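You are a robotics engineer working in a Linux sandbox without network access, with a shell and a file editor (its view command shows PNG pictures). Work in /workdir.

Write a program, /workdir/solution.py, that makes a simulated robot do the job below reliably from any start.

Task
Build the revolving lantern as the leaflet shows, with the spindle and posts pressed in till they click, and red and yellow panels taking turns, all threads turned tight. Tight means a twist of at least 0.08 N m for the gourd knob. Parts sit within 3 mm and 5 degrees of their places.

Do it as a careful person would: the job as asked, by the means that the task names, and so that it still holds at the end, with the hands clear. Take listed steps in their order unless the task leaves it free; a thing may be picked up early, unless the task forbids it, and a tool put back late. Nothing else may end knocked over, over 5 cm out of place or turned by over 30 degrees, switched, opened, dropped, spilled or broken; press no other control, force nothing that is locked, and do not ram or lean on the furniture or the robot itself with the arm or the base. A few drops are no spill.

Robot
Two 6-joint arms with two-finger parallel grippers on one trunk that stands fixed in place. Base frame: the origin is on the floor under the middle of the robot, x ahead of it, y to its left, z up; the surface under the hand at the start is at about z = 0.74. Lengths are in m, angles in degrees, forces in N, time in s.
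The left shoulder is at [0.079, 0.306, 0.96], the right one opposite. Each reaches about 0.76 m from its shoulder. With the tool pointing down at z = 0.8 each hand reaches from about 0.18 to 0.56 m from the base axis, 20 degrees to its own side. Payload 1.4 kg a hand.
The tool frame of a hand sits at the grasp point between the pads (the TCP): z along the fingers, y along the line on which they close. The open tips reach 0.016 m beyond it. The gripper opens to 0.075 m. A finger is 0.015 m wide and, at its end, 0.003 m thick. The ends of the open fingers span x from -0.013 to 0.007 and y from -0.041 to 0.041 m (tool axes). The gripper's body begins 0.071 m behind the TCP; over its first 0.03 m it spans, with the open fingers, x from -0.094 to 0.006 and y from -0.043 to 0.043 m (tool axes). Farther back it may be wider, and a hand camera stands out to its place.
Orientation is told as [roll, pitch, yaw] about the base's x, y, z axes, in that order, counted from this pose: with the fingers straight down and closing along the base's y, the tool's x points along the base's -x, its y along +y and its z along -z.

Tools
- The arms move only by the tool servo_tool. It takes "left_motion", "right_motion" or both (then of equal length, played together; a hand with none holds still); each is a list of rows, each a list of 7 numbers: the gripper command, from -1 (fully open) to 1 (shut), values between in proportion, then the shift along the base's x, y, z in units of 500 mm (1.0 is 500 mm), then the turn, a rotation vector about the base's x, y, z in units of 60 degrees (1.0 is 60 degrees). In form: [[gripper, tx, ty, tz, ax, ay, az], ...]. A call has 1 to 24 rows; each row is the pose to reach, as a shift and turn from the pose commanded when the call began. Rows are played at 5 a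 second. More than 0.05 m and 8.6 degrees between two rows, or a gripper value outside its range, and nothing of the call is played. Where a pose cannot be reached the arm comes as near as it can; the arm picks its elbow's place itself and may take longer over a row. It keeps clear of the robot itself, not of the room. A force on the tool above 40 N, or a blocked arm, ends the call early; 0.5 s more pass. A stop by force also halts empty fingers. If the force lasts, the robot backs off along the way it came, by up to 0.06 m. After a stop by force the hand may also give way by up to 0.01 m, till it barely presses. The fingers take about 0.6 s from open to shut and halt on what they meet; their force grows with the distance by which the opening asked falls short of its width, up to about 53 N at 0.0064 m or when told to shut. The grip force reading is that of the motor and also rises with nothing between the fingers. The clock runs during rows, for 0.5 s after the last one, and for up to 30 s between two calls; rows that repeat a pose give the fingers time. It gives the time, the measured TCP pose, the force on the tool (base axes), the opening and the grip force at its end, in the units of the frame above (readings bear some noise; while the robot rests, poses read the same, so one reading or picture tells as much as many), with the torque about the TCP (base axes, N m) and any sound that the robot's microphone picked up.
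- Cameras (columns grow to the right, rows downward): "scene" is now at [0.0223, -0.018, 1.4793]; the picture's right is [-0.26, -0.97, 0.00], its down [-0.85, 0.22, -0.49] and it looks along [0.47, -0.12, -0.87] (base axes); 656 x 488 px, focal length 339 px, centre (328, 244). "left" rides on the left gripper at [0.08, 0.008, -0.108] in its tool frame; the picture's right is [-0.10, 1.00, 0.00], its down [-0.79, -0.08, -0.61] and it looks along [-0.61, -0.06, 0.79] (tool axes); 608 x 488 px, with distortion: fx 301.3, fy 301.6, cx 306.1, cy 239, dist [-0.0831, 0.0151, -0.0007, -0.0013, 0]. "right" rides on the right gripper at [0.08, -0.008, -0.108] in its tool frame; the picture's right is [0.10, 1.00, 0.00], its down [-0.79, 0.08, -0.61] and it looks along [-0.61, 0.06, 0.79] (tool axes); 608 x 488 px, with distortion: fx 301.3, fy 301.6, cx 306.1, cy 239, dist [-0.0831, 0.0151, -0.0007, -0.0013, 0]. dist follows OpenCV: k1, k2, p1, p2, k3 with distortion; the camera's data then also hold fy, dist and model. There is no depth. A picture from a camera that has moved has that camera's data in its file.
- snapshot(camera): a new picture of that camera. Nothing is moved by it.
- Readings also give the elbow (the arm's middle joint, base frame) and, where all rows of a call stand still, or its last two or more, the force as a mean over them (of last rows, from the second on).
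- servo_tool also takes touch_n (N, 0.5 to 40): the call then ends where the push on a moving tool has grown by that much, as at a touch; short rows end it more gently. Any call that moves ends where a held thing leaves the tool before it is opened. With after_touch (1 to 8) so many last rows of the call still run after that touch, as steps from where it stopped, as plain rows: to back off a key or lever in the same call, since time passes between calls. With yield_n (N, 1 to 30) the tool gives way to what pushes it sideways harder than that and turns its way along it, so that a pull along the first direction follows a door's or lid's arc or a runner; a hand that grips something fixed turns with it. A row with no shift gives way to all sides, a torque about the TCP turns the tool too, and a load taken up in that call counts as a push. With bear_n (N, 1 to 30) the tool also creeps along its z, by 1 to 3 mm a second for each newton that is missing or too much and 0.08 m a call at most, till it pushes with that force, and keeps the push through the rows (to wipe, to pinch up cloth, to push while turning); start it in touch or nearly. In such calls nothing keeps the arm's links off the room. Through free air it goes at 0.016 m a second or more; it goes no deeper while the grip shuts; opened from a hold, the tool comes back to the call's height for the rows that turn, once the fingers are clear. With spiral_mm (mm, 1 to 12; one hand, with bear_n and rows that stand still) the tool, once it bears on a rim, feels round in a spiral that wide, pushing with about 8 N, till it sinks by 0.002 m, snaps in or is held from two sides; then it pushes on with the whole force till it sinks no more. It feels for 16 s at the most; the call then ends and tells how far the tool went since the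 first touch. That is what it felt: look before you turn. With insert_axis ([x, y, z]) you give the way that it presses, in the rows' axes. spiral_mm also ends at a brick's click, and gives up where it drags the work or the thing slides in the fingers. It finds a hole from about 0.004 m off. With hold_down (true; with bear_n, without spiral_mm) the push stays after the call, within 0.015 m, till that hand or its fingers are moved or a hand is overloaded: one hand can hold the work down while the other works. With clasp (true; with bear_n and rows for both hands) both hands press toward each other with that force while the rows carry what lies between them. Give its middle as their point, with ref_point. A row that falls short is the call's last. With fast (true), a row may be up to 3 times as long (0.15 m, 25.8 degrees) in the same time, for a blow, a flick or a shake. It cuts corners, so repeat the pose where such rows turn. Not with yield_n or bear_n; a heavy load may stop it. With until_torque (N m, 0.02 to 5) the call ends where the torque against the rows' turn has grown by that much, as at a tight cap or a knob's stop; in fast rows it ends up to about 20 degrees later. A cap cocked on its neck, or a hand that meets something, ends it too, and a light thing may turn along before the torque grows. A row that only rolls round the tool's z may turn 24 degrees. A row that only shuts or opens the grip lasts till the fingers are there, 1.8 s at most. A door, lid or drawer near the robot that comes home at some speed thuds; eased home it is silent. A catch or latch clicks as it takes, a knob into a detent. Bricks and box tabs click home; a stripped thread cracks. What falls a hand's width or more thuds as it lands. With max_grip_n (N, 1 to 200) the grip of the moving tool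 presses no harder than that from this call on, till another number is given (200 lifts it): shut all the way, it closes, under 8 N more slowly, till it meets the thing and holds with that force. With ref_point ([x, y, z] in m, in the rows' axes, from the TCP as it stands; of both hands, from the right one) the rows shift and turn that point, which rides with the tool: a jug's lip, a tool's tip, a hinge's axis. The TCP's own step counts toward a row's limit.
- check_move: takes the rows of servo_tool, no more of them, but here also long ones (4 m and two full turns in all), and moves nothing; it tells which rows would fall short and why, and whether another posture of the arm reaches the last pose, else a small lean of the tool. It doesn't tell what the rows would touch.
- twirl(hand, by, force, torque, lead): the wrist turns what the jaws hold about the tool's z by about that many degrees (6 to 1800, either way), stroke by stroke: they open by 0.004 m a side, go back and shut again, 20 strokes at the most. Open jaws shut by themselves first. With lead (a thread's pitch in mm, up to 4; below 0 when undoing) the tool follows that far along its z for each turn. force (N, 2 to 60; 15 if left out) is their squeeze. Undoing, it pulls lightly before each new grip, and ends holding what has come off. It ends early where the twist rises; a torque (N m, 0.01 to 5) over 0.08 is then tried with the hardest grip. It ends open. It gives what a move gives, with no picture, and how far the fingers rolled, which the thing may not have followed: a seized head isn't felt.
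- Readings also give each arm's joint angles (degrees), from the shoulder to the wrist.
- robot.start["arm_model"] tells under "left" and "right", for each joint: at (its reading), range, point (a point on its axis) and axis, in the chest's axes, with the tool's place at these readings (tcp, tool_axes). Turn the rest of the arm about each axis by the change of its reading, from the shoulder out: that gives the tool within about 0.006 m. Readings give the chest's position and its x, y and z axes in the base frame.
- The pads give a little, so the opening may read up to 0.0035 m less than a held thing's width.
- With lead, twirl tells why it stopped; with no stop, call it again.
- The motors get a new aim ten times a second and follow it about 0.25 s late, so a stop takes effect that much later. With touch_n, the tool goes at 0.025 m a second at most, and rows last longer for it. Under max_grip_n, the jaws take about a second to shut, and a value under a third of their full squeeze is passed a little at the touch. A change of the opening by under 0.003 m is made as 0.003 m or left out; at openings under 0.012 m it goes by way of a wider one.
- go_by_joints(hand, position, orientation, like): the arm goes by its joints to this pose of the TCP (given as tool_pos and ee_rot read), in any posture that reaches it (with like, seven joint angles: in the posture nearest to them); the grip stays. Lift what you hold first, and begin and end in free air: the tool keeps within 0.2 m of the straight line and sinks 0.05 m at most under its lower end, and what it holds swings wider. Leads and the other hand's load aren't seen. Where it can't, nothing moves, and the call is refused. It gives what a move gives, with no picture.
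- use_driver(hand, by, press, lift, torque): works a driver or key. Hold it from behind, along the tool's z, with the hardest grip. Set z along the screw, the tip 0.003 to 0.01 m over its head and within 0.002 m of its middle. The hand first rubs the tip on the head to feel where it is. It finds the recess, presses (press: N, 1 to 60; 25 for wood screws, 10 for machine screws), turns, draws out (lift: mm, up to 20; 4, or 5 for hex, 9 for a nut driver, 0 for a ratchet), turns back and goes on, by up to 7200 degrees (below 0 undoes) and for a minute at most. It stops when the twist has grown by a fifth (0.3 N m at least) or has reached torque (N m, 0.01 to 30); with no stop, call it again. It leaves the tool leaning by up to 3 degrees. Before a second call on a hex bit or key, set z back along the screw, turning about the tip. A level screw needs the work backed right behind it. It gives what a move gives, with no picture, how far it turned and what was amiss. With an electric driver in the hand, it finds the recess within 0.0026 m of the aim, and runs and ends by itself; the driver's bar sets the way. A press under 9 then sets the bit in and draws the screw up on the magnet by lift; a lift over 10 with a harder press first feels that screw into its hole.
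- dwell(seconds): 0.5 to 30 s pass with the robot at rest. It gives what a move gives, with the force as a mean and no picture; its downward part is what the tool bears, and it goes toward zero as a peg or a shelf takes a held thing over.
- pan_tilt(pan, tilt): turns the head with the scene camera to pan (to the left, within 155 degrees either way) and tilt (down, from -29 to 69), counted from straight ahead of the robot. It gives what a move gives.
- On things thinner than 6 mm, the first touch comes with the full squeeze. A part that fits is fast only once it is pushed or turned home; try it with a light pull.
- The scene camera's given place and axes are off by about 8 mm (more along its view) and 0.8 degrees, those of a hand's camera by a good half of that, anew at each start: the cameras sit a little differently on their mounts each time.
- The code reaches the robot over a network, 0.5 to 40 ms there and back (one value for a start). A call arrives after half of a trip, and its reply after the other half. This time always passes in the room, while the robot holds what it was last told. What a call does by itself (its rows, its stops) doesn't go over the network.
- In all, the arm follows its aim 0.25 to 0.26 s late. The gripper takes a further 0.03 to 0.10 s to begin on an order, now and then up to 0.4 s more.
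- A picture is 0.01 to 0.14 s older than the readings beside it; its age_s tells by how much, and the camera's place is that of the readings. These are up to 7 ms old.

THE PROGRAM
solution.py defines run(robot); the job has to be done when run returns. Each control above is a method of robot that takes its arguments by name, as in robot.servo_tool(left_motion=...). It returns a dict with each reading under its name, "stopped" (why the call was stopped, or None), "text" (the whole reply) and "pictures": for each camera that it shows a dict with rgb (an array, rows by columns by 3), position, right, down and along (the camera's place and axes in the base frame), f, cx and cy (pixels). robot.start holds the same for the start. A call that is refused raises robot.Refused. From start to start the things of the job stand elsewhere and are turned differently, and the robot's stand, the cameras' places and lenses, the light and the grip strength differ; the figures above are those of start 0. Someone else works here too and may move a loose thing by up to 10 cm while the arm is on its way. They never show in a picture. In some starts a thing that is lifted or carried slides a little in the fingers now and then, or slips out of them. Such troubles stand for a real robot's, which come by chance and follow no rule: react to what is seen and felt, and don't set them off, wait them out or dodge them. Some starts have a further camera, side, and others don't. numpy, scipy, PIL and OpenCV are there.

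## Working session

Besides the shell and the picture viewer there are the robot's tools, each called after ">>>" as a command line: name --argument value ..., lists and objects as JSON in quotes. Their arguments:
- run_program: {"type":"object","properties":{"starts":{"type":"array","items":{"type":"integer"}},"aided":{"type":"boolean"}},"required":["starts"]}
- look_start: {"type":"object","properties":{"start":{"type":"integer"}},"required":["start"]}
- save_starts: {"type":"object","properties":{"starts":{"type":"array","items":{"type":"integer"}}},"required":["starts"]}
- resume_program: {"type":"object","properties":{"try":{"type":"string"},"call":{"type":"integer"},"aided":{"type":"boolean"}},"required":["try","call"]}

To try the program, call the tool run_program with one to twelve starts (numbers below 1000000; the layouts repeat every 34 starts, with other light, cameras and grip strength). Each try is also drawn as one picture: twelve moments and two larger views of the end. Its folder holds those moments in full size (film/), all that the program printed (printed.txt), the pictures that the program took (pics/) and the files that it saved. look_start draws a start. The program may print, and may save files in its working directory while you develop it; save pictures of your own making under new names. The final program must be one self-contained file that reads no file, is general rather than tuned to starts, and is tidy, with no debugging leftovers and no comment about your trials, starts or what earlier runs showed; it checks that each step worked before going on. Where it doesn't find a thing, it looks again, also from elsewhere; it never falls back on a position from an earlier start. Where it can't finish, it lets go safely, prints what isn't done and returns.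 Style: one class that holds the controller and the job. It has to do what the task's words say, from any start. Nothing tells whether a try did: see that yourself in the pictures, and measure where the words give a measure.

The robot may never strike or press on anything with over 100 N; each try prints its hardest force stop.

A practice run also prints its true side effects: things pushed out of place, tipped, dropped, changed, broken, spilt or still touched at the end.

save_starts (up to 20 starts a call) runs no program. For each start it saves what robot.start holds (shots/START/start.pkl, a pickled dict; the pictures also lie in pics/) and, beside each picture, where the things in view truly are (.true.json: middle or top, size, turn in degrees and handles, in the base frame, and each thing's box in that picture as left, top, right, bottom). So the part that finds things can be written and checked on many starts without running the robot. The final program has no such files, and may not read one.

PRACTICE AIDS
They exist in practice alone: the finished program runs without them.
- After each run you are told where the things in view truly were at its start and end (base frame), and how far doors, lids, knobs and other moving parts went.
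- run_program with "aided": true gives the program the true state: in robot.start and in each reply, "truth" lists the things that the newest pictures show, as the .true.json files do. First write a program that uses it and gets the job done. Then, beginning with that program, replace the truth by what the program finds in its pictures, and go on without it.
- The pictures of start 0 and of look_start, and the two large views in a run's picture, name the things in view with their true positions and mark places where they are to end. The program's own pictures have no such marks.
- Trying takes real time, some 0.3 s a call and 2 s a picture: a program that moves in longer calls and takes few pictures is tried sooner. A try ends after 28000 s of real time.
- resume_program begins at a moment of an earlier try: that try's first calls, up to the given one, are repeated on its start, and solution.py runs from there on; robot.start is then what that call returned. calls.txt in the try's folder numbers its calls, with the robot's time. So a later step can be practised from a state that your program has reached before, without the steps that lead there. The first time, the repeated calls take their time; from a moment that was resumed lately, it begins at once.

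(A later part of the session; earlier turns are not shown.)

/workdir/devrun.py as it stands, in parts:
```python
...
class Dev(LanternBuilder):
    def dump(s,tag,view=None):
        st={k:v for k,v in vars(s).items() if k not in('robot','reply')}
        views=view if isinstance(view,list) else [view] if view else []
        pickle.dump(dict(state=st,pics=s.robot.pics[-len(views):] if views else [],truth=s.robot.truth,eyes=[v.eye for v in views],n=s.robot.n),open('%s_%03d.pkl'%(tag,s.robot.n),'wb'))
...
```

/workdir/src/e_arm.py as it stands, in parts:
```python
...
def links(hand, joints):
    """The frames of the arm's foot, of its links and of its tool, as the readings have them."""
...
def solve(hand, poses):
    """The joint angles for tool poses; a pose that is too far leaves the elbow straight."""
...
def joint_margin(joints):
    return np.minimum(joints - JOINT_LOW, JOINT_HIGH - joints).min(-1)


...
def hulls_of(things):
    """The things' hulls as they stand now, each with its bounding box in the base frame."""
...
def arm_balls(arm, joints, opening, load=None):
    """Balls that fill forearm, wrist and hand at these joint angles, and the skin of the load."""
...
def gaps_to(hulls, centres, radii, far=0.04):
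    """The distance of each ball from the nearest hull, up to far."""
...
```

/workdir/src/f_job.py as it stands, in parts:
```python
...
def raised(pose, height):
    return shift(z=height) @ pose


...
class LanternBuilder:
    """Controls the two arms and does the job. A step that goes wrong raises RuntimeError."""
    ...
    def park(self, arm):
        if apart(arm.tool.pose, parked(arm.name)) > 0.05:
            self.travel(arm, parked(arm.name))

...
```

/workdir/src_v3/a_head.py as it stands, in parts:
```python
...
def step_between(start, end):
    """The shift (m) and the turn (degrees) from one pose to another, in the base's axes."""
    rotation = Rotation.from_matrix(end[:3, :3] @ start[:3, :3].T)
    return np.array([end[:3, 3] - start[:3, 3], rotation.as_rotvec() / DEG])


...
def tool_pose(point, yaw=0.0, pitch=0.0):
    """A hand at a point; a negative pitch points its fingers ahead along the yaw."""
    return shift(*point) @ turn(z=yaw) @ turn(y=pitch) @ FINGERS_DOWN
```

```bash
cd /workdir && cat > solution.py <<'E'
exec(open('/workdir/devrun.py').read())
@guarded
def run(robot):
    b=LanternBuilder(robot);g=np.random.default_rng(1);H=hulls_of([b.kit['trunk']]);out=[]
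    for arm in b.arms.values(): b.park(arm)
    for arm in b.arms.values():
        n=0
        while n<200:
            P=tool_pose((g.uniform(.14,.36),SIDE[arm.name]*g.uniform(-.12,.6),g.uniform(.76,.9)),g.uniform(-150,150),g.uniform(-55,40))
            J=solve(arm.name,np.array([raised(P,.1),P]))
            if joint_margin(J).min()<3: continue
            c=gaps_to(H,*arm_balls(arm,J,.075),.1).min(1)
            if not(-.02<c[1]<.02 and c[0]>.02): continue
            mid=links(arm.name,np.linspace(arm.joints,J[0],5)[1:])[-1];path=[raised(mid[0],.0),*mid[1:],raised(P,.05),P]
            rows=[[-1,*(o/.5),*(r/60)] for o,r in(step_between(arm.command,p) for p in path)]
            r=robot.check_move(**{arm.name+'_motion':np.array(rows).tolist()});n+=1
            out.append((arm.name,P,{k:v for k,v in r.items() if k!='pictures'}))
    pickle.dump(out,open('out.pkl','wb'))
E
grep -B9 -A12 -m1 TROUBLE runs/025_start245/log.txt | cut -c1-250
```

```text
PLAN panel 6 1 0.0s cost 5.4 right [ 457.07 -416.86  854.46   -0.99  -40.     -2.89] [399.31 -42.45 878.5   35.33 -28.67  97.22]
PLAN panel 6 1 0.0s cost 4.6 right [ 460.61 -417.04  851.73   -1.14  -46.     -2.85] [350.88  14.28 875.7   -7.34 -45.62 -17.13]
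PLAN panel 6 1 0.0s cost 1.3 right [ 453.3  -416.67  859.17   -0.59  -25.     -2.95] [268.43  -2.98 883.16   9.07 -23.85  41.19]
PLAN panel 6 1 0.0s cost 2.4 right [ 453.3  -416.67  859.17   -0.59  -25.     -2.95] [247.61 -78.14 883.24  22.13 -17.95 100.05]
PLAN panel 6 1 0.0s cost 2.2 right [ 453.3  -416.67  859.17   -0.59  -25.     -2.95] [ 295.4  -131.49  883.3    -4.02  -24.8   -17.84]
PLAN panel 6 1 0.0s cost 1.3 right [ 453.3  -416.67  859.17   -0.59  -25.     -2.95] [ 372.38 -119.03  883.29    9.07  -23.85   41.19]
PLAN panel 1 1 0.0s cost 5.0 right [ 471.56 -207.33  851.95   -1.14  -46.     -2.85] [398.59 -38.98 875.77  40.57 -32.93  95.71]
  #349 t371.3  r 15rows g22 d[142.7  52.6 -13.8] r[ -3.6  -2.8 -77.4] -> [ 472.8 -218.7  888.5] F[0.1, 0.0, 0.5] M[0.03, -0.01, 0.05] w21.7  
LOOK #350 right 0.15s tool[ 0. -0. -0. -0. -0. -0.]  all 0.29 panelrack:0.12/42(0.0) panel1:0.06/113(0.0)
TROUBLE the panel 1 is not seen in its place ['mount', 'fetch', 'take', 'confirm']
=== MARK trouble call 350 t 371.3
  #351 t372.4  l 2rows g30 d[ 0.4 -0.6 33.9] r[ 0.   0.  -0.1] -> [291.8   1.5 982.3] F[0.6, 0.8, -1.4] M[-0.06, -0.04, -0.01] w30.1  
  #352 t376.2  l 16rows g30 d[-94.2 540.3  22.8] r[ 3.5 12.9 93.1] -> [ 201.3  546.8 1010.3] F[-0.1, 0.5, 0.3] M[-0.01, 0.0, 0.01] w30.1  
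  #353 t377.6  r 4rows g75 d[-70.1 -38.7  39.7] r[ 0.9 21.5  1.9] -> [ 402.2 -256.7  923.3] F[-1.9, 0.3, 0.8] M[0.01, 0.04, 0.01] w75.0  
LOOK #354 right 0.18s tool[-1.04  0.41 -2.69 -0.07  0.    0.01]  all 0.46 base:0.53/142(1.7) panelrack:0.49/185(3.0) panel1:0.94/117(5.4)
PLAN panel 1 1 0.0s cost 5.8 right [ 464.24 -214.04  854.14    1.91  -39.84   -0.4 ] [400.13 -44.17 878.51  35.26 -28.72  97.03]
  #355 t379.0  r 3rows g22 d[ 63.3  31.1 -39. ] r[  1.6 -15.3   1. ] -> [ 466.2 -226.3  889.7] F[-1.2, -0.7, -0.6] M[-0.02, 0.02, 0.01] w21.7  
LOOK #356 right 0.16s tool[ 0.95  0.01  1.07  0.13  0.12 -0.13]  all 0.51 panelrack:0.61/44(3.0) panel1:0.96/112(3.6)
  #357 t380.0  r 1rows g22 d[-3.6  0.6 -7.2] r[-0.2 -0.  -0.1] -> [ 463.  -226.1  882. ] F[1.0, -0.2, 0.4] M[-0.02, 0.08, 0.05] w21.7  
  #358 t381.0  r 2rows g22 d[ -0.8   0.4 -32.3] r[-0.2  0.1 -0.1] -> [ 462.4 -226.   847.3] F[-3.4, -1.3, 0.6] M[0.04, -0.01, 0.02] w21.7  
LOOK #359 right 0.17s tool[-0.18 -0.17 -0.1   0.23  0.08 -0.2 ]  all 0.48 base:0.61/61(3.2) panelrack:0.63/139(1.0) panel1:0.81/127(0.8)
  #360 t382.0  r 1rows g22 d[ 0.3  1.1 -1.1] r[ 0.2 -0.1  0.1] -> [ 463.5 -225.9  847.3] F[-0.6, 0.1, 1.8] M[0.02, 0.01, 0.01] w21.7  
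```

>>> run_program --starts '[0]' --aided true

```text
start 0: the program ran to its end; ended at 10 s after 401 calls; force stops 0; side effects: none; picture: runs/026_start0/film.png
truly, at the start (base frame, m): lantern base middle [0.41, -0.15, 0.756], turned -90.0 degrees; candle ring middle [0.417, -0.639, 0.756], turned -79.0 degrees; paper rotor middle [0.289, -0.392, 0.778], turned -13.0 degrees; red lantern panel middle [0.51, -0.322, 0.81], turned 0.0 degrees; yellow lantern panel middle [0.51, -0.406, 0.81], turned 0.0 degrees; red lantern panel middle [0.51, -0.36, 0.81], turned 0.0 degrees; yellow lantern panel middle [0.51, -0.448, 0.81], turned 0.0 degrees; red lantern panel middle [0.51, -0.486, 0.81], turned 0.0 degrees; yellow lantern panel middle [0.51, -0.528, 0.81], turned 0.0 degrees; lantern crown middle [0.359, 0.176, 0.762], turned -82.0 degrees; lantern spindle middle [0.515, 0.01, 0.806], turned -90.0 degrees; grooved post middle [0.515, 0.25, 0.824], turned -90.0 degrees; grooved post middle [0.515, 0.21, 0.824], turned -90.0 degrees; grooved post middle [0.515, 0.17, 0.824], turned -90.0 degrees; grooved post middle [0.515, 0.13, 0.824], turned -90.0 degrees; grooved post middle [0.515, 0.09, 0.824], turned -90.0 degrees
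truly, at the end (base frame, m): lantern base middle [0.41, -0.15, 0.756], turned -90.0 degrees; candle ring middle [0.417, -0.639, 0.756], turned -79.0 degrees; paper rotor middle [0.289, -0.392, 0.778], turned -13.0 degrees; red lantern panel middle [0.51, -0.322, 0.81], turned 0.0 degrees; yellow lantern panel middle [0.51, -0.406, 0.81], turned 0.0 degrees; red lantern panel middle [0.51, -0.36, 0.81], turned 0.0 degrees; yellow lantern panel middle [0.51, -0.448, 0.81], turned 0.0 degrees; red lantern panel middle [0.51, -0.486, 0.81], turned 0.0 degrees; yellow lantern panel middle [0.51, -0.528, 0.81], turned 0.0 degrees; lantern crown middle [0.359, 0.176, 0.762], turned -82.0 degrees; lantern spindle middle [0.515, 0.01, 0.806], turned -90.0 degrees; grooved post middle [0.515, 0.25, 0.824], turned -90.0 degrees; grooved post middle [0.515, 0.21, 0.824], turned -90.0 degrees; grooved post middle [0.515, 0.17, 0.824], turned -90.0 degrees; grooved post middle [0.515, 0.13, 0.824], turned -90.0 degrees; grooved post middle [0.515, 0.09, 0.824], turned -90.0 degrees
```

```bash
cd /workdir && ls && wc -l src/*.py && cat solution.py && cat devrun.py
```

```text
__pycache__
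alldry.sh
cal.pkl
d0.txt
d1.txt
dev.py
devrun.py
dry.py
finger.pkl
finger2.pkl
k1.py
kin.py
layouts.pkl
lm.py
mklay.py
mont.py
mounts.pkl
parts.pkl
pics
runs
shots
show.py
solution.py
src
src_old
src_v1
src_v2
src_v3
start0
t1.py
t10.py
t11.py
t12.py
t13.py
t14.py
t15.py
t16.py
t17.py
t18.py
t19.py
t2.py
t20.py
t21.py
t22.py
t23.py
t24.py
t25.py
t26.py
t27.py
t28.py
t29.py
t3.py
t30.py
t31.py
t32.py
t33.py
t34.py
t35.py
t36.py
t37.py
t38.py
t39.py
t4.py
t40.py
t5.py
t6.py
t7.py
t8.py
t9.py
top.log
v
vdev.py
zoom.py
  111 src/a_head.py
  455 src/c_vision.py
  135 src/d_parts.py
  288 src/e_arm.py
  929 src/f_job.py
 1918 total
exec(open('/workdir/devrun.py').read())
@guarded
def run(robot):
    b=LanternBuilder(robot);g=np.random.default_rng(1);H=hulls_of([b.kit['trunk']]);out=[]
    for arm in b.arms.values(): b.park(arm)
    for arm in b.arms.values():
        n=0
        while n<200:
            P=tool_pose((g.uniform(.14,.36),SIDE[arm.name]*g.uniform(-.12,.6),g.uniform(.76,.9)),g.uniform(-150,150),g.uniform(-55,40))
            J=solve(arm.name,np.array([raised(P,.1),P]))
            if joint_margin(J).min()<3: continue
            c=gaps_to(H,*arm_balls(arm,J,.075),.1).min(1)
            if not(-.02<c[1]<.02 and c[0]>.02): continue
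            mid=links(arm.name,np.linspace(arm.joints,J[0],5)[1:])[-1];path=[raised(mid[0],.0),*mid[1:],raised(P,.05),P]
            rows=[[-1,*(o/.5),*(r/60)] for o,r in(step_between(arm.command,p) for p in path)]
            r=robot.check_move(**{arm.name+'_motion':np.array(rows).tolist()});n+=1
            out.append((arm.name,P,{k:v for k,v in r.items() if k!='pictures'}))
    pickle.dump(out,open('out.pkl','wb'))
"""Development wrapper: logs calls and looks, keeps checkpoints."""
exec(open('/workdir/vdev.py').read())
import traceback
LOG=open('log.txt','w');VIEWS=[]
def log(*a):
    print(*a,file=LOG);LOG.flush()
class Proxy:
    def __init__(s,robot): s._r=robot;s.start=robot.start;s.Refused=robot.Refused;s.n=0;s.truth=robot.start.get('truth');s.pics=[]
    def __getattr__(s,name):
        def call(**k):
            s.n+=1
            try: r=getattr(s._r,name)(**k)
            except s.Refused as e:
                log('#%d'%s.n,name,'REFUSED',e);raise
            if name=='snapshot': s.truth=r.get('truth');s.pics=s.pics[-1:]+[r['pictures'][k['camera']]];return r
            if name=='check_move': return r
            hs=[h for h in SIDE if h+'_motion' in k or k.get('hand')==h];o=''
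            for h in hs:
                rows=k.get(h+'_motion')
                if rows: o+=' %s %drows g%.0f d%s r%s'%(h[0],len(rows),(1-rows[-1][0])*37.5,(np.array(rows[-1][1:4])*500).round(1),(np.array(rows[-1][4:])*60).round(1))
                o+=' -> %s F%s M%s w%.1f'%((np.array(r[h+'_tool_pos'])*1000).round(1),r[h+'_ft_force'],r[h+'_moment'],r[h+'_gripper_width']*1000)
            ex={a:b for a,b in r.items() if not a.startswith(('left_','right_','chest','head')) and a not in('t','text','truth','pictures') and 'allow' not in a and b is not None}
            log('  #%d t%.1f %s%s'%(s.n,r.get('t',0),'' if name=='servo_tool' else name,o),{a:b for a,b in k.items() if 'motion' not in a} or '',ex or '')
            return r
        return call
class Dev(LanternBuilder):
    def dump(s,tag,view=None):
        st={k:v for k,v in vars(s).items() if k not in('robot','reply')}
        views=view if isinstance(view,list) else [view] if view else []
        pickle.dump(dict(state=st,pics=s.robot.pics[-len(views):] if views else [],truth=s.robot.truth,eyes=[v.eye for v in views],n=s.robot.n),open('%s_%03d.pkl'%(tag,s.robot.n),'wb'))
    def look(s,arm,*a,**k):
        t0=time.process_time();T=arm.tool.pose.copy();G=arm.grip.pose.copy();B={n:placed(t) for n,t in s.kit.items()}
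        for t in s.kit.values(): t.total=0
        pre=pickle.dumps({k:v for k,v in vars(s).items() if k not in('robot','reply')});v=super().look(arm,*a,**k)
        pickle.dump(dict(state=pre,hand=arm.name,loose=[t.name for t in a],k=k),open('pre_%03d.pkl'%s.robot.n,'wb'))
        log('LOOK #%d %s %.2fs tool%s'%(s.robot.n,arm.name,time.process_time()-t0,tw(inverse(T)@arm.tool.pose)),'grip%s'%tw(inverse(G)@arm.grip.pose) if arm.load else '',
            'all %.2f'%(sum(t.count for t in s.kit.values() if t.total)/max(1,sum(t.total for t in s.kit.values()))),
            ' '.join('%s:%.2f/%d%s'%(n.replace(' ',''),t.seen,t.total,'(%.1f)'%(1000*np.linalg.norm(placed(t)[:3,3]-B[n][:3,3]))) for n,t in s.kit.items() if t.total>10 and(t.parent is None or t is arm.load or any(t is x for x in a))))
        s.dump('post',s.views[-(2 if k.get('watched') else 1):])
        return v
    def hand_view(s,arm):
        v=super().hand_view(arm);VIEWS[:]=VIEWS[-1:]+[v];return v
    @property
    def views(s): return VIEWS
    def report(s,thing,seat,tag=''): log('rel'+tag,thing.name,tw(inverse(placed(seat))@placed(thing)),'seen %.2f'%thing.seen)
    def height(s,arm,seat): s.report(arm.load,seat);return super().height(arm,seat)
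    def let_go(s,arm,seat,*a):
        t=arm.load;super().let_go(arm,seat,*a);s.report(t,seat,'eased')
    def find_load(s,arm,views):
        G=arm.grip.pose;r=super().find_load(arm,views)
        if r is not G: log('SLID',arm.load.name,tw(inverse(G)@r))
        return r
    def attempt(s,step,*a,**k):
        def wrapped(*a):
            try: step(*a)
            except (RuntimeError,s.robot.Refused) as e:
                log('TROUBLE',e,[f.name for f in traceback.extract_tb(e.__traceback__)][1:]);s.mark('trouble');raise
        r=super().attempt(wrapped,*a,**k)
        if step.__name__ not in('park','back_off'): s.mark(str(a[0]) if a and isinstance(a[0],str) else step.__name__)
        return r
    def plans(s,thing,starts,*a,**k):
        t0=time.process_time();r=super().plans(thing,starts,*a,**k);p=min(r,key=lambda p:p.cost)
        log('PLAN',thing.name,len(starts),'%.1fs cost %.1f'%(time.process_time()-t0,p.cost),*((p.arm.name,tw(placed(thing)@p.grasp@FINGERS_DOWN),tw(a[0][p.goal]@p.grasp@FINGERS_DOWN)) if p.cost<1e9 else ()));return r
    def find(s,view,thing,near=None):
        t0=time.process_time();r=super().find(view,thing,near);log('FIND',thing.name,r,'%.1fs seen %.2f/%d'%(time.process_time()-t0,thing.seen,thing.total),tw(thing.pose));return r
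    def mark(s,tag):
        log('=== MARK',tag,'call',s.robot.n,'t',s.reply['t']);s.dump('mark_'+tag.replace(' ','_'))
    @classmethod
    def make(cls,robot,resume=None):
        p=Proxy(robot)
        if resume is None: return cls(p)
        s=cls.__new__(cls);d=pickle.load(open(glob.glob('/workdir/runs/'+resume)[0],'rb'));s.pressed_in=set();s.generator=np.random.default_rng(0);vars(s).update(d['state']);s.robot=p;p.n=d['n']
        for t in s.kit.values():
            t.hulls=KINDS[t.kind][1];t.haunts=getattr(t,'haunts',[])
            if t.kind!='panel': t.solids=KINDS[t.kind][0]()
        if 't' in robot.start: s.note(robot.start)
        return s
def guarded(f):
    def run(robot):
        try: f(robot)
        except Exception:
            log(traceback.format_exc());print(traceback.format_exc()[-200:])
    return run
```

```bash
cd /workdir && cat src/a_head.py src/e_arm.py
```

```text
"""Builds the revolving lantern: spindle, candle ring, rotor, posts, panels, crown and knob.

The arms' readings are only roughly true, so every grasp and every fit is steered by the
cameras: solid models of the parts and of the fingers are fitted to the edges in the pictures.
"""
from itertools import accumulate, permutations
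from types import SimpleNamespace as Record

import cv2
import numpy as np
from scipy.linalg import block_diag
from scipy.ndimage import maximum_filter
from scipy.sparse.csgraph import dijkstra
from scipy.spatial.transform import Rotation

TABLE = 0.74
MM = 1e-3
DEG = np.pi / 180
UP = np.array([0.0, 0.0, 1.0])
SIDE = {"left": 1, "right": -1}


# ---------------------------------------------------------------- poses

def shift(x=0.0, y=0.0, z=0.0):
    """The pose of a shift. Like most helpers here, it also takes arrays of values."""
    offsets = np.stack(np.broadcast_arrays(x, y, z), -1)
    pose = np.tile(np.eye(4), offsets.shape[:-1] + (1, 1))
    pose[..., :3, 3] = offsets
    return pose


def turn(x=0.0, y=0.0, z=0.0):
    """The pose of a rotation vector, given in degrees."""
    vectors = np.stack(np.broadcast_arrays(x, y, z), -1) * DEG
    pose = np.tile(np.eye(4), vectors.shape[:-1] + (1, 1))
    matrices = Rotation.from_rotvec(vectors.reshape(-1, 3)).as_matrix()
    pose[..., :3, :3] = matrices.reshape(vectors.shape + (3,))
    return pose


def inverse(pose):
    return np.linalg.inv(pose)


def carry(pose, points):
    """Points that are given in a pose's own axes, in the axes of its parent."""
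    moved = np.asarray(points) @ np.swapaxes(pose[..., :3, :3], -1, -2)
    return moved + (pose[:3, 3] if pose.ndim == 2 else pose[..., None, :3, 3])


def from_twist(twist):
    return shift(*twist.T[:3]) @ turn(*(twist.T[3:] / DEG))


def to_twist(pose):
    return np.r_[pose[:3, 3], Rotation.from_matrix(pose[:3, :3]).as_rotvec()]


def step_between(start, end):
    """The shift (m) and the turn (degrees) from one pose to another, in the base's axes."""
    rotation = Rotation.from_matrix(end[:3, :3] @ start[:3, :3].T)
    return np.array([end[:3, 3] - start[:3, 3], rotation.as_rotvec() / DEG])


def stepped(pose, step):
    return shift(*(pose[:3, 3] + step[0])) @ turn(*step[1]) @ shift(*-pose[:3, 3]) @ pose


def blend(start, end, shares):
    """Poses on the straight way between two poses."""
    offset, rotation = step_between(start, end)
    poses = turn(*np.multiply.outer(rotation, shares)) @ start
    poses[..., :3, 3] = start[:3, 3] + np.multiply.outer(shares, offset)
    return poses


def heading(pose):
    """Where the pose's x axis points, in degrees about the vertical."""
    return np.arctan2(pose[..., 1, 0], pose[..., 0, 0]) / DEG


def lean(pose):
    """The angle between the pose's z axis and the vertical, in degrees."""
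    return np.arccos(np.clip(pose[..., 2, 2], -1, 1)) / DEG


def wrap(angle, period=360):
    return (angle + period / 2) % period - period / 2


def spread(place, angle):
    """Six standard deviations from millimetres and degrees (one or three values each)."""
    return np.r_[np.broadcast_to(place, 3) * MM, np.broadcast_to(angle, 3) * DEG]


def doubt_of(place, angle):
    return np.diag(spread(place, angle) ** 2)


def grid(*values):
    """Every combination of these values, as one flat array for each."""
    return [axis.ravel() for axis in np.meshgrid(*map(np.atleast_1d, values), indexing="ij")]


FINGERS_DOWN = turn(y=180)


def tool_pose(point, yaw=0.0, pitch=0.0):
    """A hand at a point; a negative pitch points its fingers ahead along the yaw."""
    return shift(*point) @ turn(z=yaw) @ turn(y=pitch) @ FINGERS_DOWN


# ---------------------------------------------------------------- the arms

JOINT_LOW = np.array([-148, -88, 25, -88, 2, -118.0])
JOINT_HIGH = np.array([173, 118, 175, 88, 178, 118.0])
JOINT_STIFFNESS = np.array([80, 80, 80, 10, 10, 10.0])
FULL_OPENING = 0.075
TOOL_NOISE = doubt_of(0.6, 0.1)
IN_GRIP = doubt_of([2.0, 0.3, 2.0], [0.4, 2.0, 0.4])
ROUND_IN_GRIP = doubt_of([2.0, 0.3, 2.0], 0.3)
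SLID_IN_GRIP = doubt_of([6.0, 0.5, 6.0], [1.0, 7.0, 1.0])

# Sections of a finger, from its root to its end: z, then its span in x and in y outside the gap.
FINGER = np.array([[-62, -60, 7.3, 5.2, 22.1], [-52, -74.3, 7.3, 5.2, 22.1],
                   [-9.3, -24.2, 4.7, -0.2, 7.3], [15.5, -6.8, 5.1, 0, 2.9]])

# Balls (x, y, z, radius) that fill the gripper's body, its motor and its camera.
HAND_BALLS = np.array(
    [(x, y, -85, 16) for x in (-80, -62, -44, -26, -8) for y in (-31, -10, 10, 31)]
    + [(-44, 0, -118, 34), (-44, 0, -152, 34), (12, 0, -132, 16), (36, 0, -132, 16),
       (60, 0, -132, 16), (90, 0, -122, 31)]) * MM


def links(hand, joints):
    """The frames of the arm's foot, of its links and of its tool, as the readings have them."""
    side, angles = SIDE[hand], joints.T
    return list(accumulate([
        shift(0.06 + 0 * angles[0], 0.3 * side, 0.92),
        turn(z=-side * angles[0]) @ shift(0.02, 0, 0.04),
        turn(y=angles[1]) @ shift(0, 0, 0.264),
        turn(y=angles[2] - 90) @ shift(0.245, 0, 0.06),
        turn(y=angles[3] - 90) @ shift(0, 0, -0.074),
        turn(x=side * (angles[4] - 90)),
        turn(z=side * angles[5]) @ shift(-0.044, 0, -0.1663) @ FINGERS_DOWN], np.matmul))


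def solve(hand, poses):
    """The joint angles for tool poses; a pose that is too far leaves the elbow straight."""
    side, upper, fore = SIDE[hand], 0.264, np.hypot(0.245, 0.06)
    wrist = poses @ FINGERS_DOWN @ shift(0.044, 0, 0.1663)
    x, y, z = (wrist[..., :3, 3] - (0.06, 0.3 * side, 0.96)).T
    swing = np.arctan2(y, x)
    axes = turn(z=-swing / DEG) @ wrist
    tilt = np.arctan2(axes[..., 0, 2], axes[..., 2, 2])
    out, up = np.hypot(x, y) - 0.02 + 0.074 * np.sin(tilt), z + 0.074 * np.cos(tilt)
    bend = np.arccos(np.clip((out ** 2 + up ** 2 - upper ** 2 - fore ** 2) / (2 * upper * fore), -1, 1))
    shoulder = np.arctan2(out, up) - np.arctan2(fore * np.sin(bend), upper + fore * np.cos(bend))
    elbow = bend + np.arctan2(0.06, 0.245)
    return np.stack([-side * swing, shoulder, elbow, tilt - shoulder - elbow + np.pi,
                     np.pi / 2 - side * np.arcsin(np.clip(axes[..., 1, 2], -1, 1)),
                     side * np.arctan2(axes[..., 1, 0], axes[..., 1, 1])], -1) / DEG


def joint_margin(joints):
    return np.minimum(joints - JOINT_LOW, JOINT_HIGH - joints).min(-1)


def outreach(joints):
    """How far (m) the wrist stands out ahead of the shoulder."""
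    frames = links("left", joints)
    return (inverse(frames[1]) @ frames[4])[..., 0, 3]


def pushing(hand, read, force):
    """The pose to command so that the soft arm, held back at this reading, gives this force."""
    joints = solve(hand, read)
    levers = (links(hand, joints + 0.01 * np.eye(6))[-1][:, :3, 3] - read[:3, 3]) / (0.01 * DEG)
    return links(hand, joints + levers @ force / JOINT_STIFFNESS / DEG)[-1]


def error_rows(hand, joints):
    """How the tool's true pose leaves its reading with each unknown fault of the arm.

    The faults, each scaled to a standard deviation of one, are offsets of the joints, errors
    that vary round the joints, and small misplacements of the foot, the links and the tool.
    """
    frames = links(hand, joints)
    relative = inverse(frames[-1]) @ np.array(frames)
    axes = relative[..., :3, :3]
    twists = np.zeros(axes.shape[:-2] + (6, 6))
    twists[..., :3, :3] = twists[..., 3:, 3:] = axes
    twists[..., :3, 3:] = np.cross(relative[..., :3, 3:], axes, axis=-2)
    turns = np.stack([twists[k, ..., axis] for k, axis in enumerate((5, 4, 4, 4, 3, 5))], -1) * DEG
    angles = joints[..., None, :] * DEG
    return np.concatenate(
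        [turns * size for size in (2.5, 0.35 * np.sin(angles), 0.35 * np.cos(angles),
                                   0.12 * np.sin(2 * angles), 0.12 * np.cos(2 * angles))]
        + [twists[0] * spread(10, 0.8), twists[6] * spread(0.8, 0.15)]
        + [twist * spread(0.7, 0.12) for twist in twists[1:6]], -1)


def read_pose(reply, hand):
    pose = shift(*reply[hand + "_tool_pos"])
    pose[:3, :3] = Rotation.from_euler("xyz", reply[hand + "_ee_rot"], degrees=True).as_matrix()
    return pose @ FINGERS_DOWN


def finger_solids(opening):
    solids = [solid("finger", rectangle(-94, 8, -46, 46), -110, -60, traced=False)]
    gap = opening / 2 / MM
    for side in (1, -1):
        outlines = [rectangle(x0, x1, *sorted([side * (gap + y0), side * (gap + y1)]))
                    for _, x0, x1, y0, y1 in FINGER]
        solids += [solid("finger", outlines[k], FINGER[k, 0], FINGER[k + 1, 0], outlines[k + 1],
                         traced=k > 0) for k in range(3)]
    return solids


def hand_balls(opening):
    """Balls (x, y, z, radius) that fill the hand, in the tool's axes."""
    balls = []
    for z in (14, 8, 1, -7, -16, -27, -40, -54):
        x0, x1, y0, y1 = (np.interp(z, FINGER[:, 0], column) for column in FINGER.T[1:])
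        radius = (y1 - y0) / 2
        balls += [(x, side * (opening / 2 / MM + y0 + radius), z, radius) for side in (1, -1)
                  for x in np.linspace(x0 + radius, x1 - radius, 3 if z > -5 else 5)]
    return np.r_[np.array(balls) * MM, HAND_BALLS]


def make_arm(hand, start):
    """What is known of an arm: its readings, its true pose, its faults and its camera."""
    read = read_pose(start, hand)
    tool = frame(read.copy())
    mount = inverse(read) @ camera_pose(start["pictures"][hand])
    return Record(name=hand, tool=tool, mount=mount, grip=frame(np.eye(4), tool, doubt=IN_GRIP),
                  eye=frame(mount.copy(), tool, doubt=doubt_of([3, 3, 6], 0.45)),
                  read=read, command=read, sag=np.zeros((2, 3)), joints=solve(hand, read),
                  width=FULL_OPENING, opening=FULL_OPENING, load=None, plan=None,
                  faults=np.zeros(72), fault_doubt=np.eye(72),
                  remainder=np.zeros(6), looked_at=np.zeros(6))


def misreading(arm, joints):
    """The twist from the tool's reading to its true pose; near the last look it is known best."""
    nearness = np.exp(-(((joints - arm.looked_at) / 30) ** 2).sum(-1, keepdims=True))
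    return error_rows(arm.name, joints) @ arm.faults + nearness * arm.remainder


def true_pose(arm, joints):
    return links(arm.name, joints)[-1] @ from_twist(misreading(arm, joints))


def reading_for(arm, poses):
    """What the tool reads when it truly stands at these poses."""
    reads = poses
    for _ in range(2):
        reads = poses @ inverse(from_twist(misreading(arm, solve(arm.name, reads))))
    return reads


def joints_for(arm, poses):
    return solve(arm.name, reading_for(arm, poses))


def set_reading(arm, read):
    arm.read, arm.joints = read, solve(arm.name, read)
    rows = error_rows(arm.name, arm.joints)
    arm.tool.pose = true_pose(arm, arm.joints)
    arm.tool.doubt = rows @ arm.fault_doubt @ rows.T + TOOL_NOISE


def learn_faults(arm, covariance):
    """Updates the arm's faults from the tool's pose as a fit has left it, with its covariance."""
    rows, twist = error_rows(arm.name, arm.joints), to_twist(inverse(arm.read) @ arm.tool.pose)
    gain = arm.fault_doubt @ rows.T @ inverse(arm.tool.doubt)
    arm.faults = arm.faults + gain @ (twist - rows @ arm.faults)
    arm.fault_doubt = arm.fault_doubt - 0.9 * gain @ (arm.tool.doubt - covariance) @ gain.T
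    arm.remainder, arm.looked_at = twist - rows @ arm.faults, arm.joints


# ---------------------------------------------------------------- keeping clear

def hulls_of(things):
    """The things' hulls as they stand now, each with its bounding box in the base frame."""
    hulls = []
    for thing in things:
        for part in thing.hulls:
            pose = placed(thing) @ part.pose
            extent = abs(pose[:3, :3]) @ (part.half + (part.radius, part.radius, 0))
            hulls.append(Record(pose=pose, half=part.half, radius=part.radius,
                                low=pose[:3, 3] - extent, high=pose[:3, 3] + extent))
    return hulls


def arm_balls(arm, joints, opening, load=None):
    """Balls that fill forearm, wrist and hand at these joint angles, and the skin of the load."""
    frames = links(arm.name, joints)
    balls = hand_balls(opening)
    if load is not None:
        skin = carry(arm.grip.pose @ load.pose, load.skin)
        balls = np.r_[balls, np.c_[skin, np.zeros(len(skin))]]
    centres = [carry(frames[3], [[-0.18, 0, 0], [-0.12, 0, 0], [-0.06, 0, 0], [0, 0, 0]]),
               carry(frames[4], [[0, 0, 0], [0.05, 0, 0]]),
               carry(true_pose(arm, joints), balls[:, :3])]
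    return np.concatenate(centres, -2), np.r_[np.full(6, 0.05), balls[:, 3]]


def arm_hulls(arm, joints):
    """Coarse hulls round an arm, for the other one to keep clear of."""
    frames = links(arm.name, joints)
    spots = [(frames[2], (0, 0, -0.13), 80), (frames[2], (0, 0, 0), 85), (frames[3], (-0.16, 0, 0), 80),
             (frames[3], (-0.08, 0, 0), 80), (frames[3], (0, 0, 0), 90), (frames[4], (0.025, 0, 0), 105),
             (frames[6], (-0.04, 0, -0.1), 95), (frames[6], (-0.02, 0, -0.03), 75),
             (frames[6], (0.08, 0, -0.125), 65)]
    return hulls_of(Record(parent=None, pose=shift(*carry(pose, point)), hulls=[hull(0, 0, -size, size, size)])
                    for pose, point, size in spots)


def gaps_to(hulls, centres, radii, far=0.04):
    """The distance of each ball from the nearest hull, up to far."""
    points, sizes = centres.reshape(-1, 3), np.broadcast_to(radii, centres.shape[:-1]).ravel()
    low, high = (points.T - sizes - far).copy(), (points.T + sizes + far).copy()
    gaps = np.full(len(points), far)
    for part in hulls:
        near = np.flatnonzero(((low < part.high[:, None]) & (high > part.low[:, None])).all(0))
        if len(near):
            x, y, z = (abs((points[near] - part.pose[:3, 3]) @ part.pose[:3, :3]) - part.half).T
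            flat = np.hypot(x.clip(0), y.clip(0)) + np.maximum(x, y).clip(max=0) - part.radius
            distance = np.hypot(flat.clip(0), z.clip(0)) + np.maximum(flat, z).clip(max=0)
            gaps[near] = np.minimum(gaps[near], distance - sizes[near])
    return gaps.reshape(centres.shape[:-1])


def clearance(arm, joints, hulls, opening, load=None):
    """How far the arm and its load stay from the hulls and the table at these joint angles."""
    centres, radii = arm_balls(arm, joints, opening, load)
    return np.minimum(gaps_to(hulls, centres, radii), centres[..., 2] - radii - TABLE).min(-1)


def joint_distance(start, end):
    """Roughly how far (m) the farthest part of the hand goes between two sets of joint angles."""
    return np.linalg.norm((end - start) * DEG * (0.45, 0.4, 0.4, 0.3, 0.25, 0.15), axis=-1)


def find_route(arm, goal, hulls, opening):
    """Joint angles by which the arm gets to the goal with room to spare, or None."""
    ends = np.array([arm.joints, goal])
    at_ends = clearance(arm, ends, hulls, opening, arm.load).clip(max=0.008) - 0.002

    def spare_room(joints):
        away = (joint_distance(ends, joints[:, None]) - 0.04).clip(0)
        needed = (at_ends + 0.2 * away).min(1).clip(max=0.022)
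        return clearance(arm, joints, hulls, opening, arm.load) - needed

    def is_free(start, end):
        return spare_room(np.linspace(start, end, int(joint_distance(start, end) / 0.014) + 2)).min() > 0

    if is_free(*ends):
        return ends
    generator = np.random.default_rng(0)
    lifts = shift(z=np.array([0.02, 0.04, 0.07, 0.11, 0.16, 0.21]))
    extra = np.concatenate([solve(arm.name, lifts @ links(arm.name, end)[-1]) for end in ends])
    for size in (0.5, 1.0, 1.6):
        shares = generator.uniform(-0.2, 1.2, (50, 1)).clip(0, 1)
        scatter = generator.normal((0, -16, -12, 6, 0, 0), (14, 14, 14, 18, 8, 25), (50, 6))
        extra = np.r_[extra, ends[0] + shares * (goal - ends[0]) + size * scatter]
        extra = extra[(joint_margin(extra) > 3) & (outreach(extra) > 0.09) & (spare_room(extra) > 0)]
        nodes = np.r_[ends, extra]
        crowding = 3 - clearance(arm, nodes, hulls, opening, arm.load) / 0.016
        costs = joint_distance(nodes, nodes[:, None]) * np.maximum(crowding, crowding[:, None]) + 0.02
        costs[0, 1] = costs[1, 0] = np.inf
        checked = set()
        for _ in range(300):
            total, following = dijkstra(costs, indices=1, return_predecessors=True)
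            if not np.isfinite(total[0]):
                break
            route = [0]
            while route[-1] != 1:
                route.append(following[route[-1]])
            for leg in zip(route, route[1:]):
                if leg not in checked and not is_free(*nodes[list(leg)]):
                    costs[leg] = costs[leg[::-1]] = np.inf
                    break
                checked.add(leg)
            else:
                return nodes[route]
    return None


def in_steps(poses, pace=1.0):
    """Thins out a dense row of poses to steps that the servo takes, easing into the last one."""
    lengths = np.linalg.norm(np.diff(poses[:, :3, 3], axis=0), axis=1)
    angles = Rotation.from_matrix(poses[1:, :3, :3] @ np.swapaxes(poses[:-1, :3, :3], 1, 2)).magnitude()
    effort = np.r_[0, np.cumsum(np.maximum(lengths / 0.046, angles / DEG / 8) + 1e-9)] / pace
    marks = np.interp(np.linspace(0, effort[-1], int(effort[-1]) + 2)[1:], effort, np.arange(len(poses)))
    before = np.minimum(marks.astype(int), len(poses) - 2)
    return [blend(poses[k], poses[k + 1], mark - k) for k, mark in zip(before, marks)]
```

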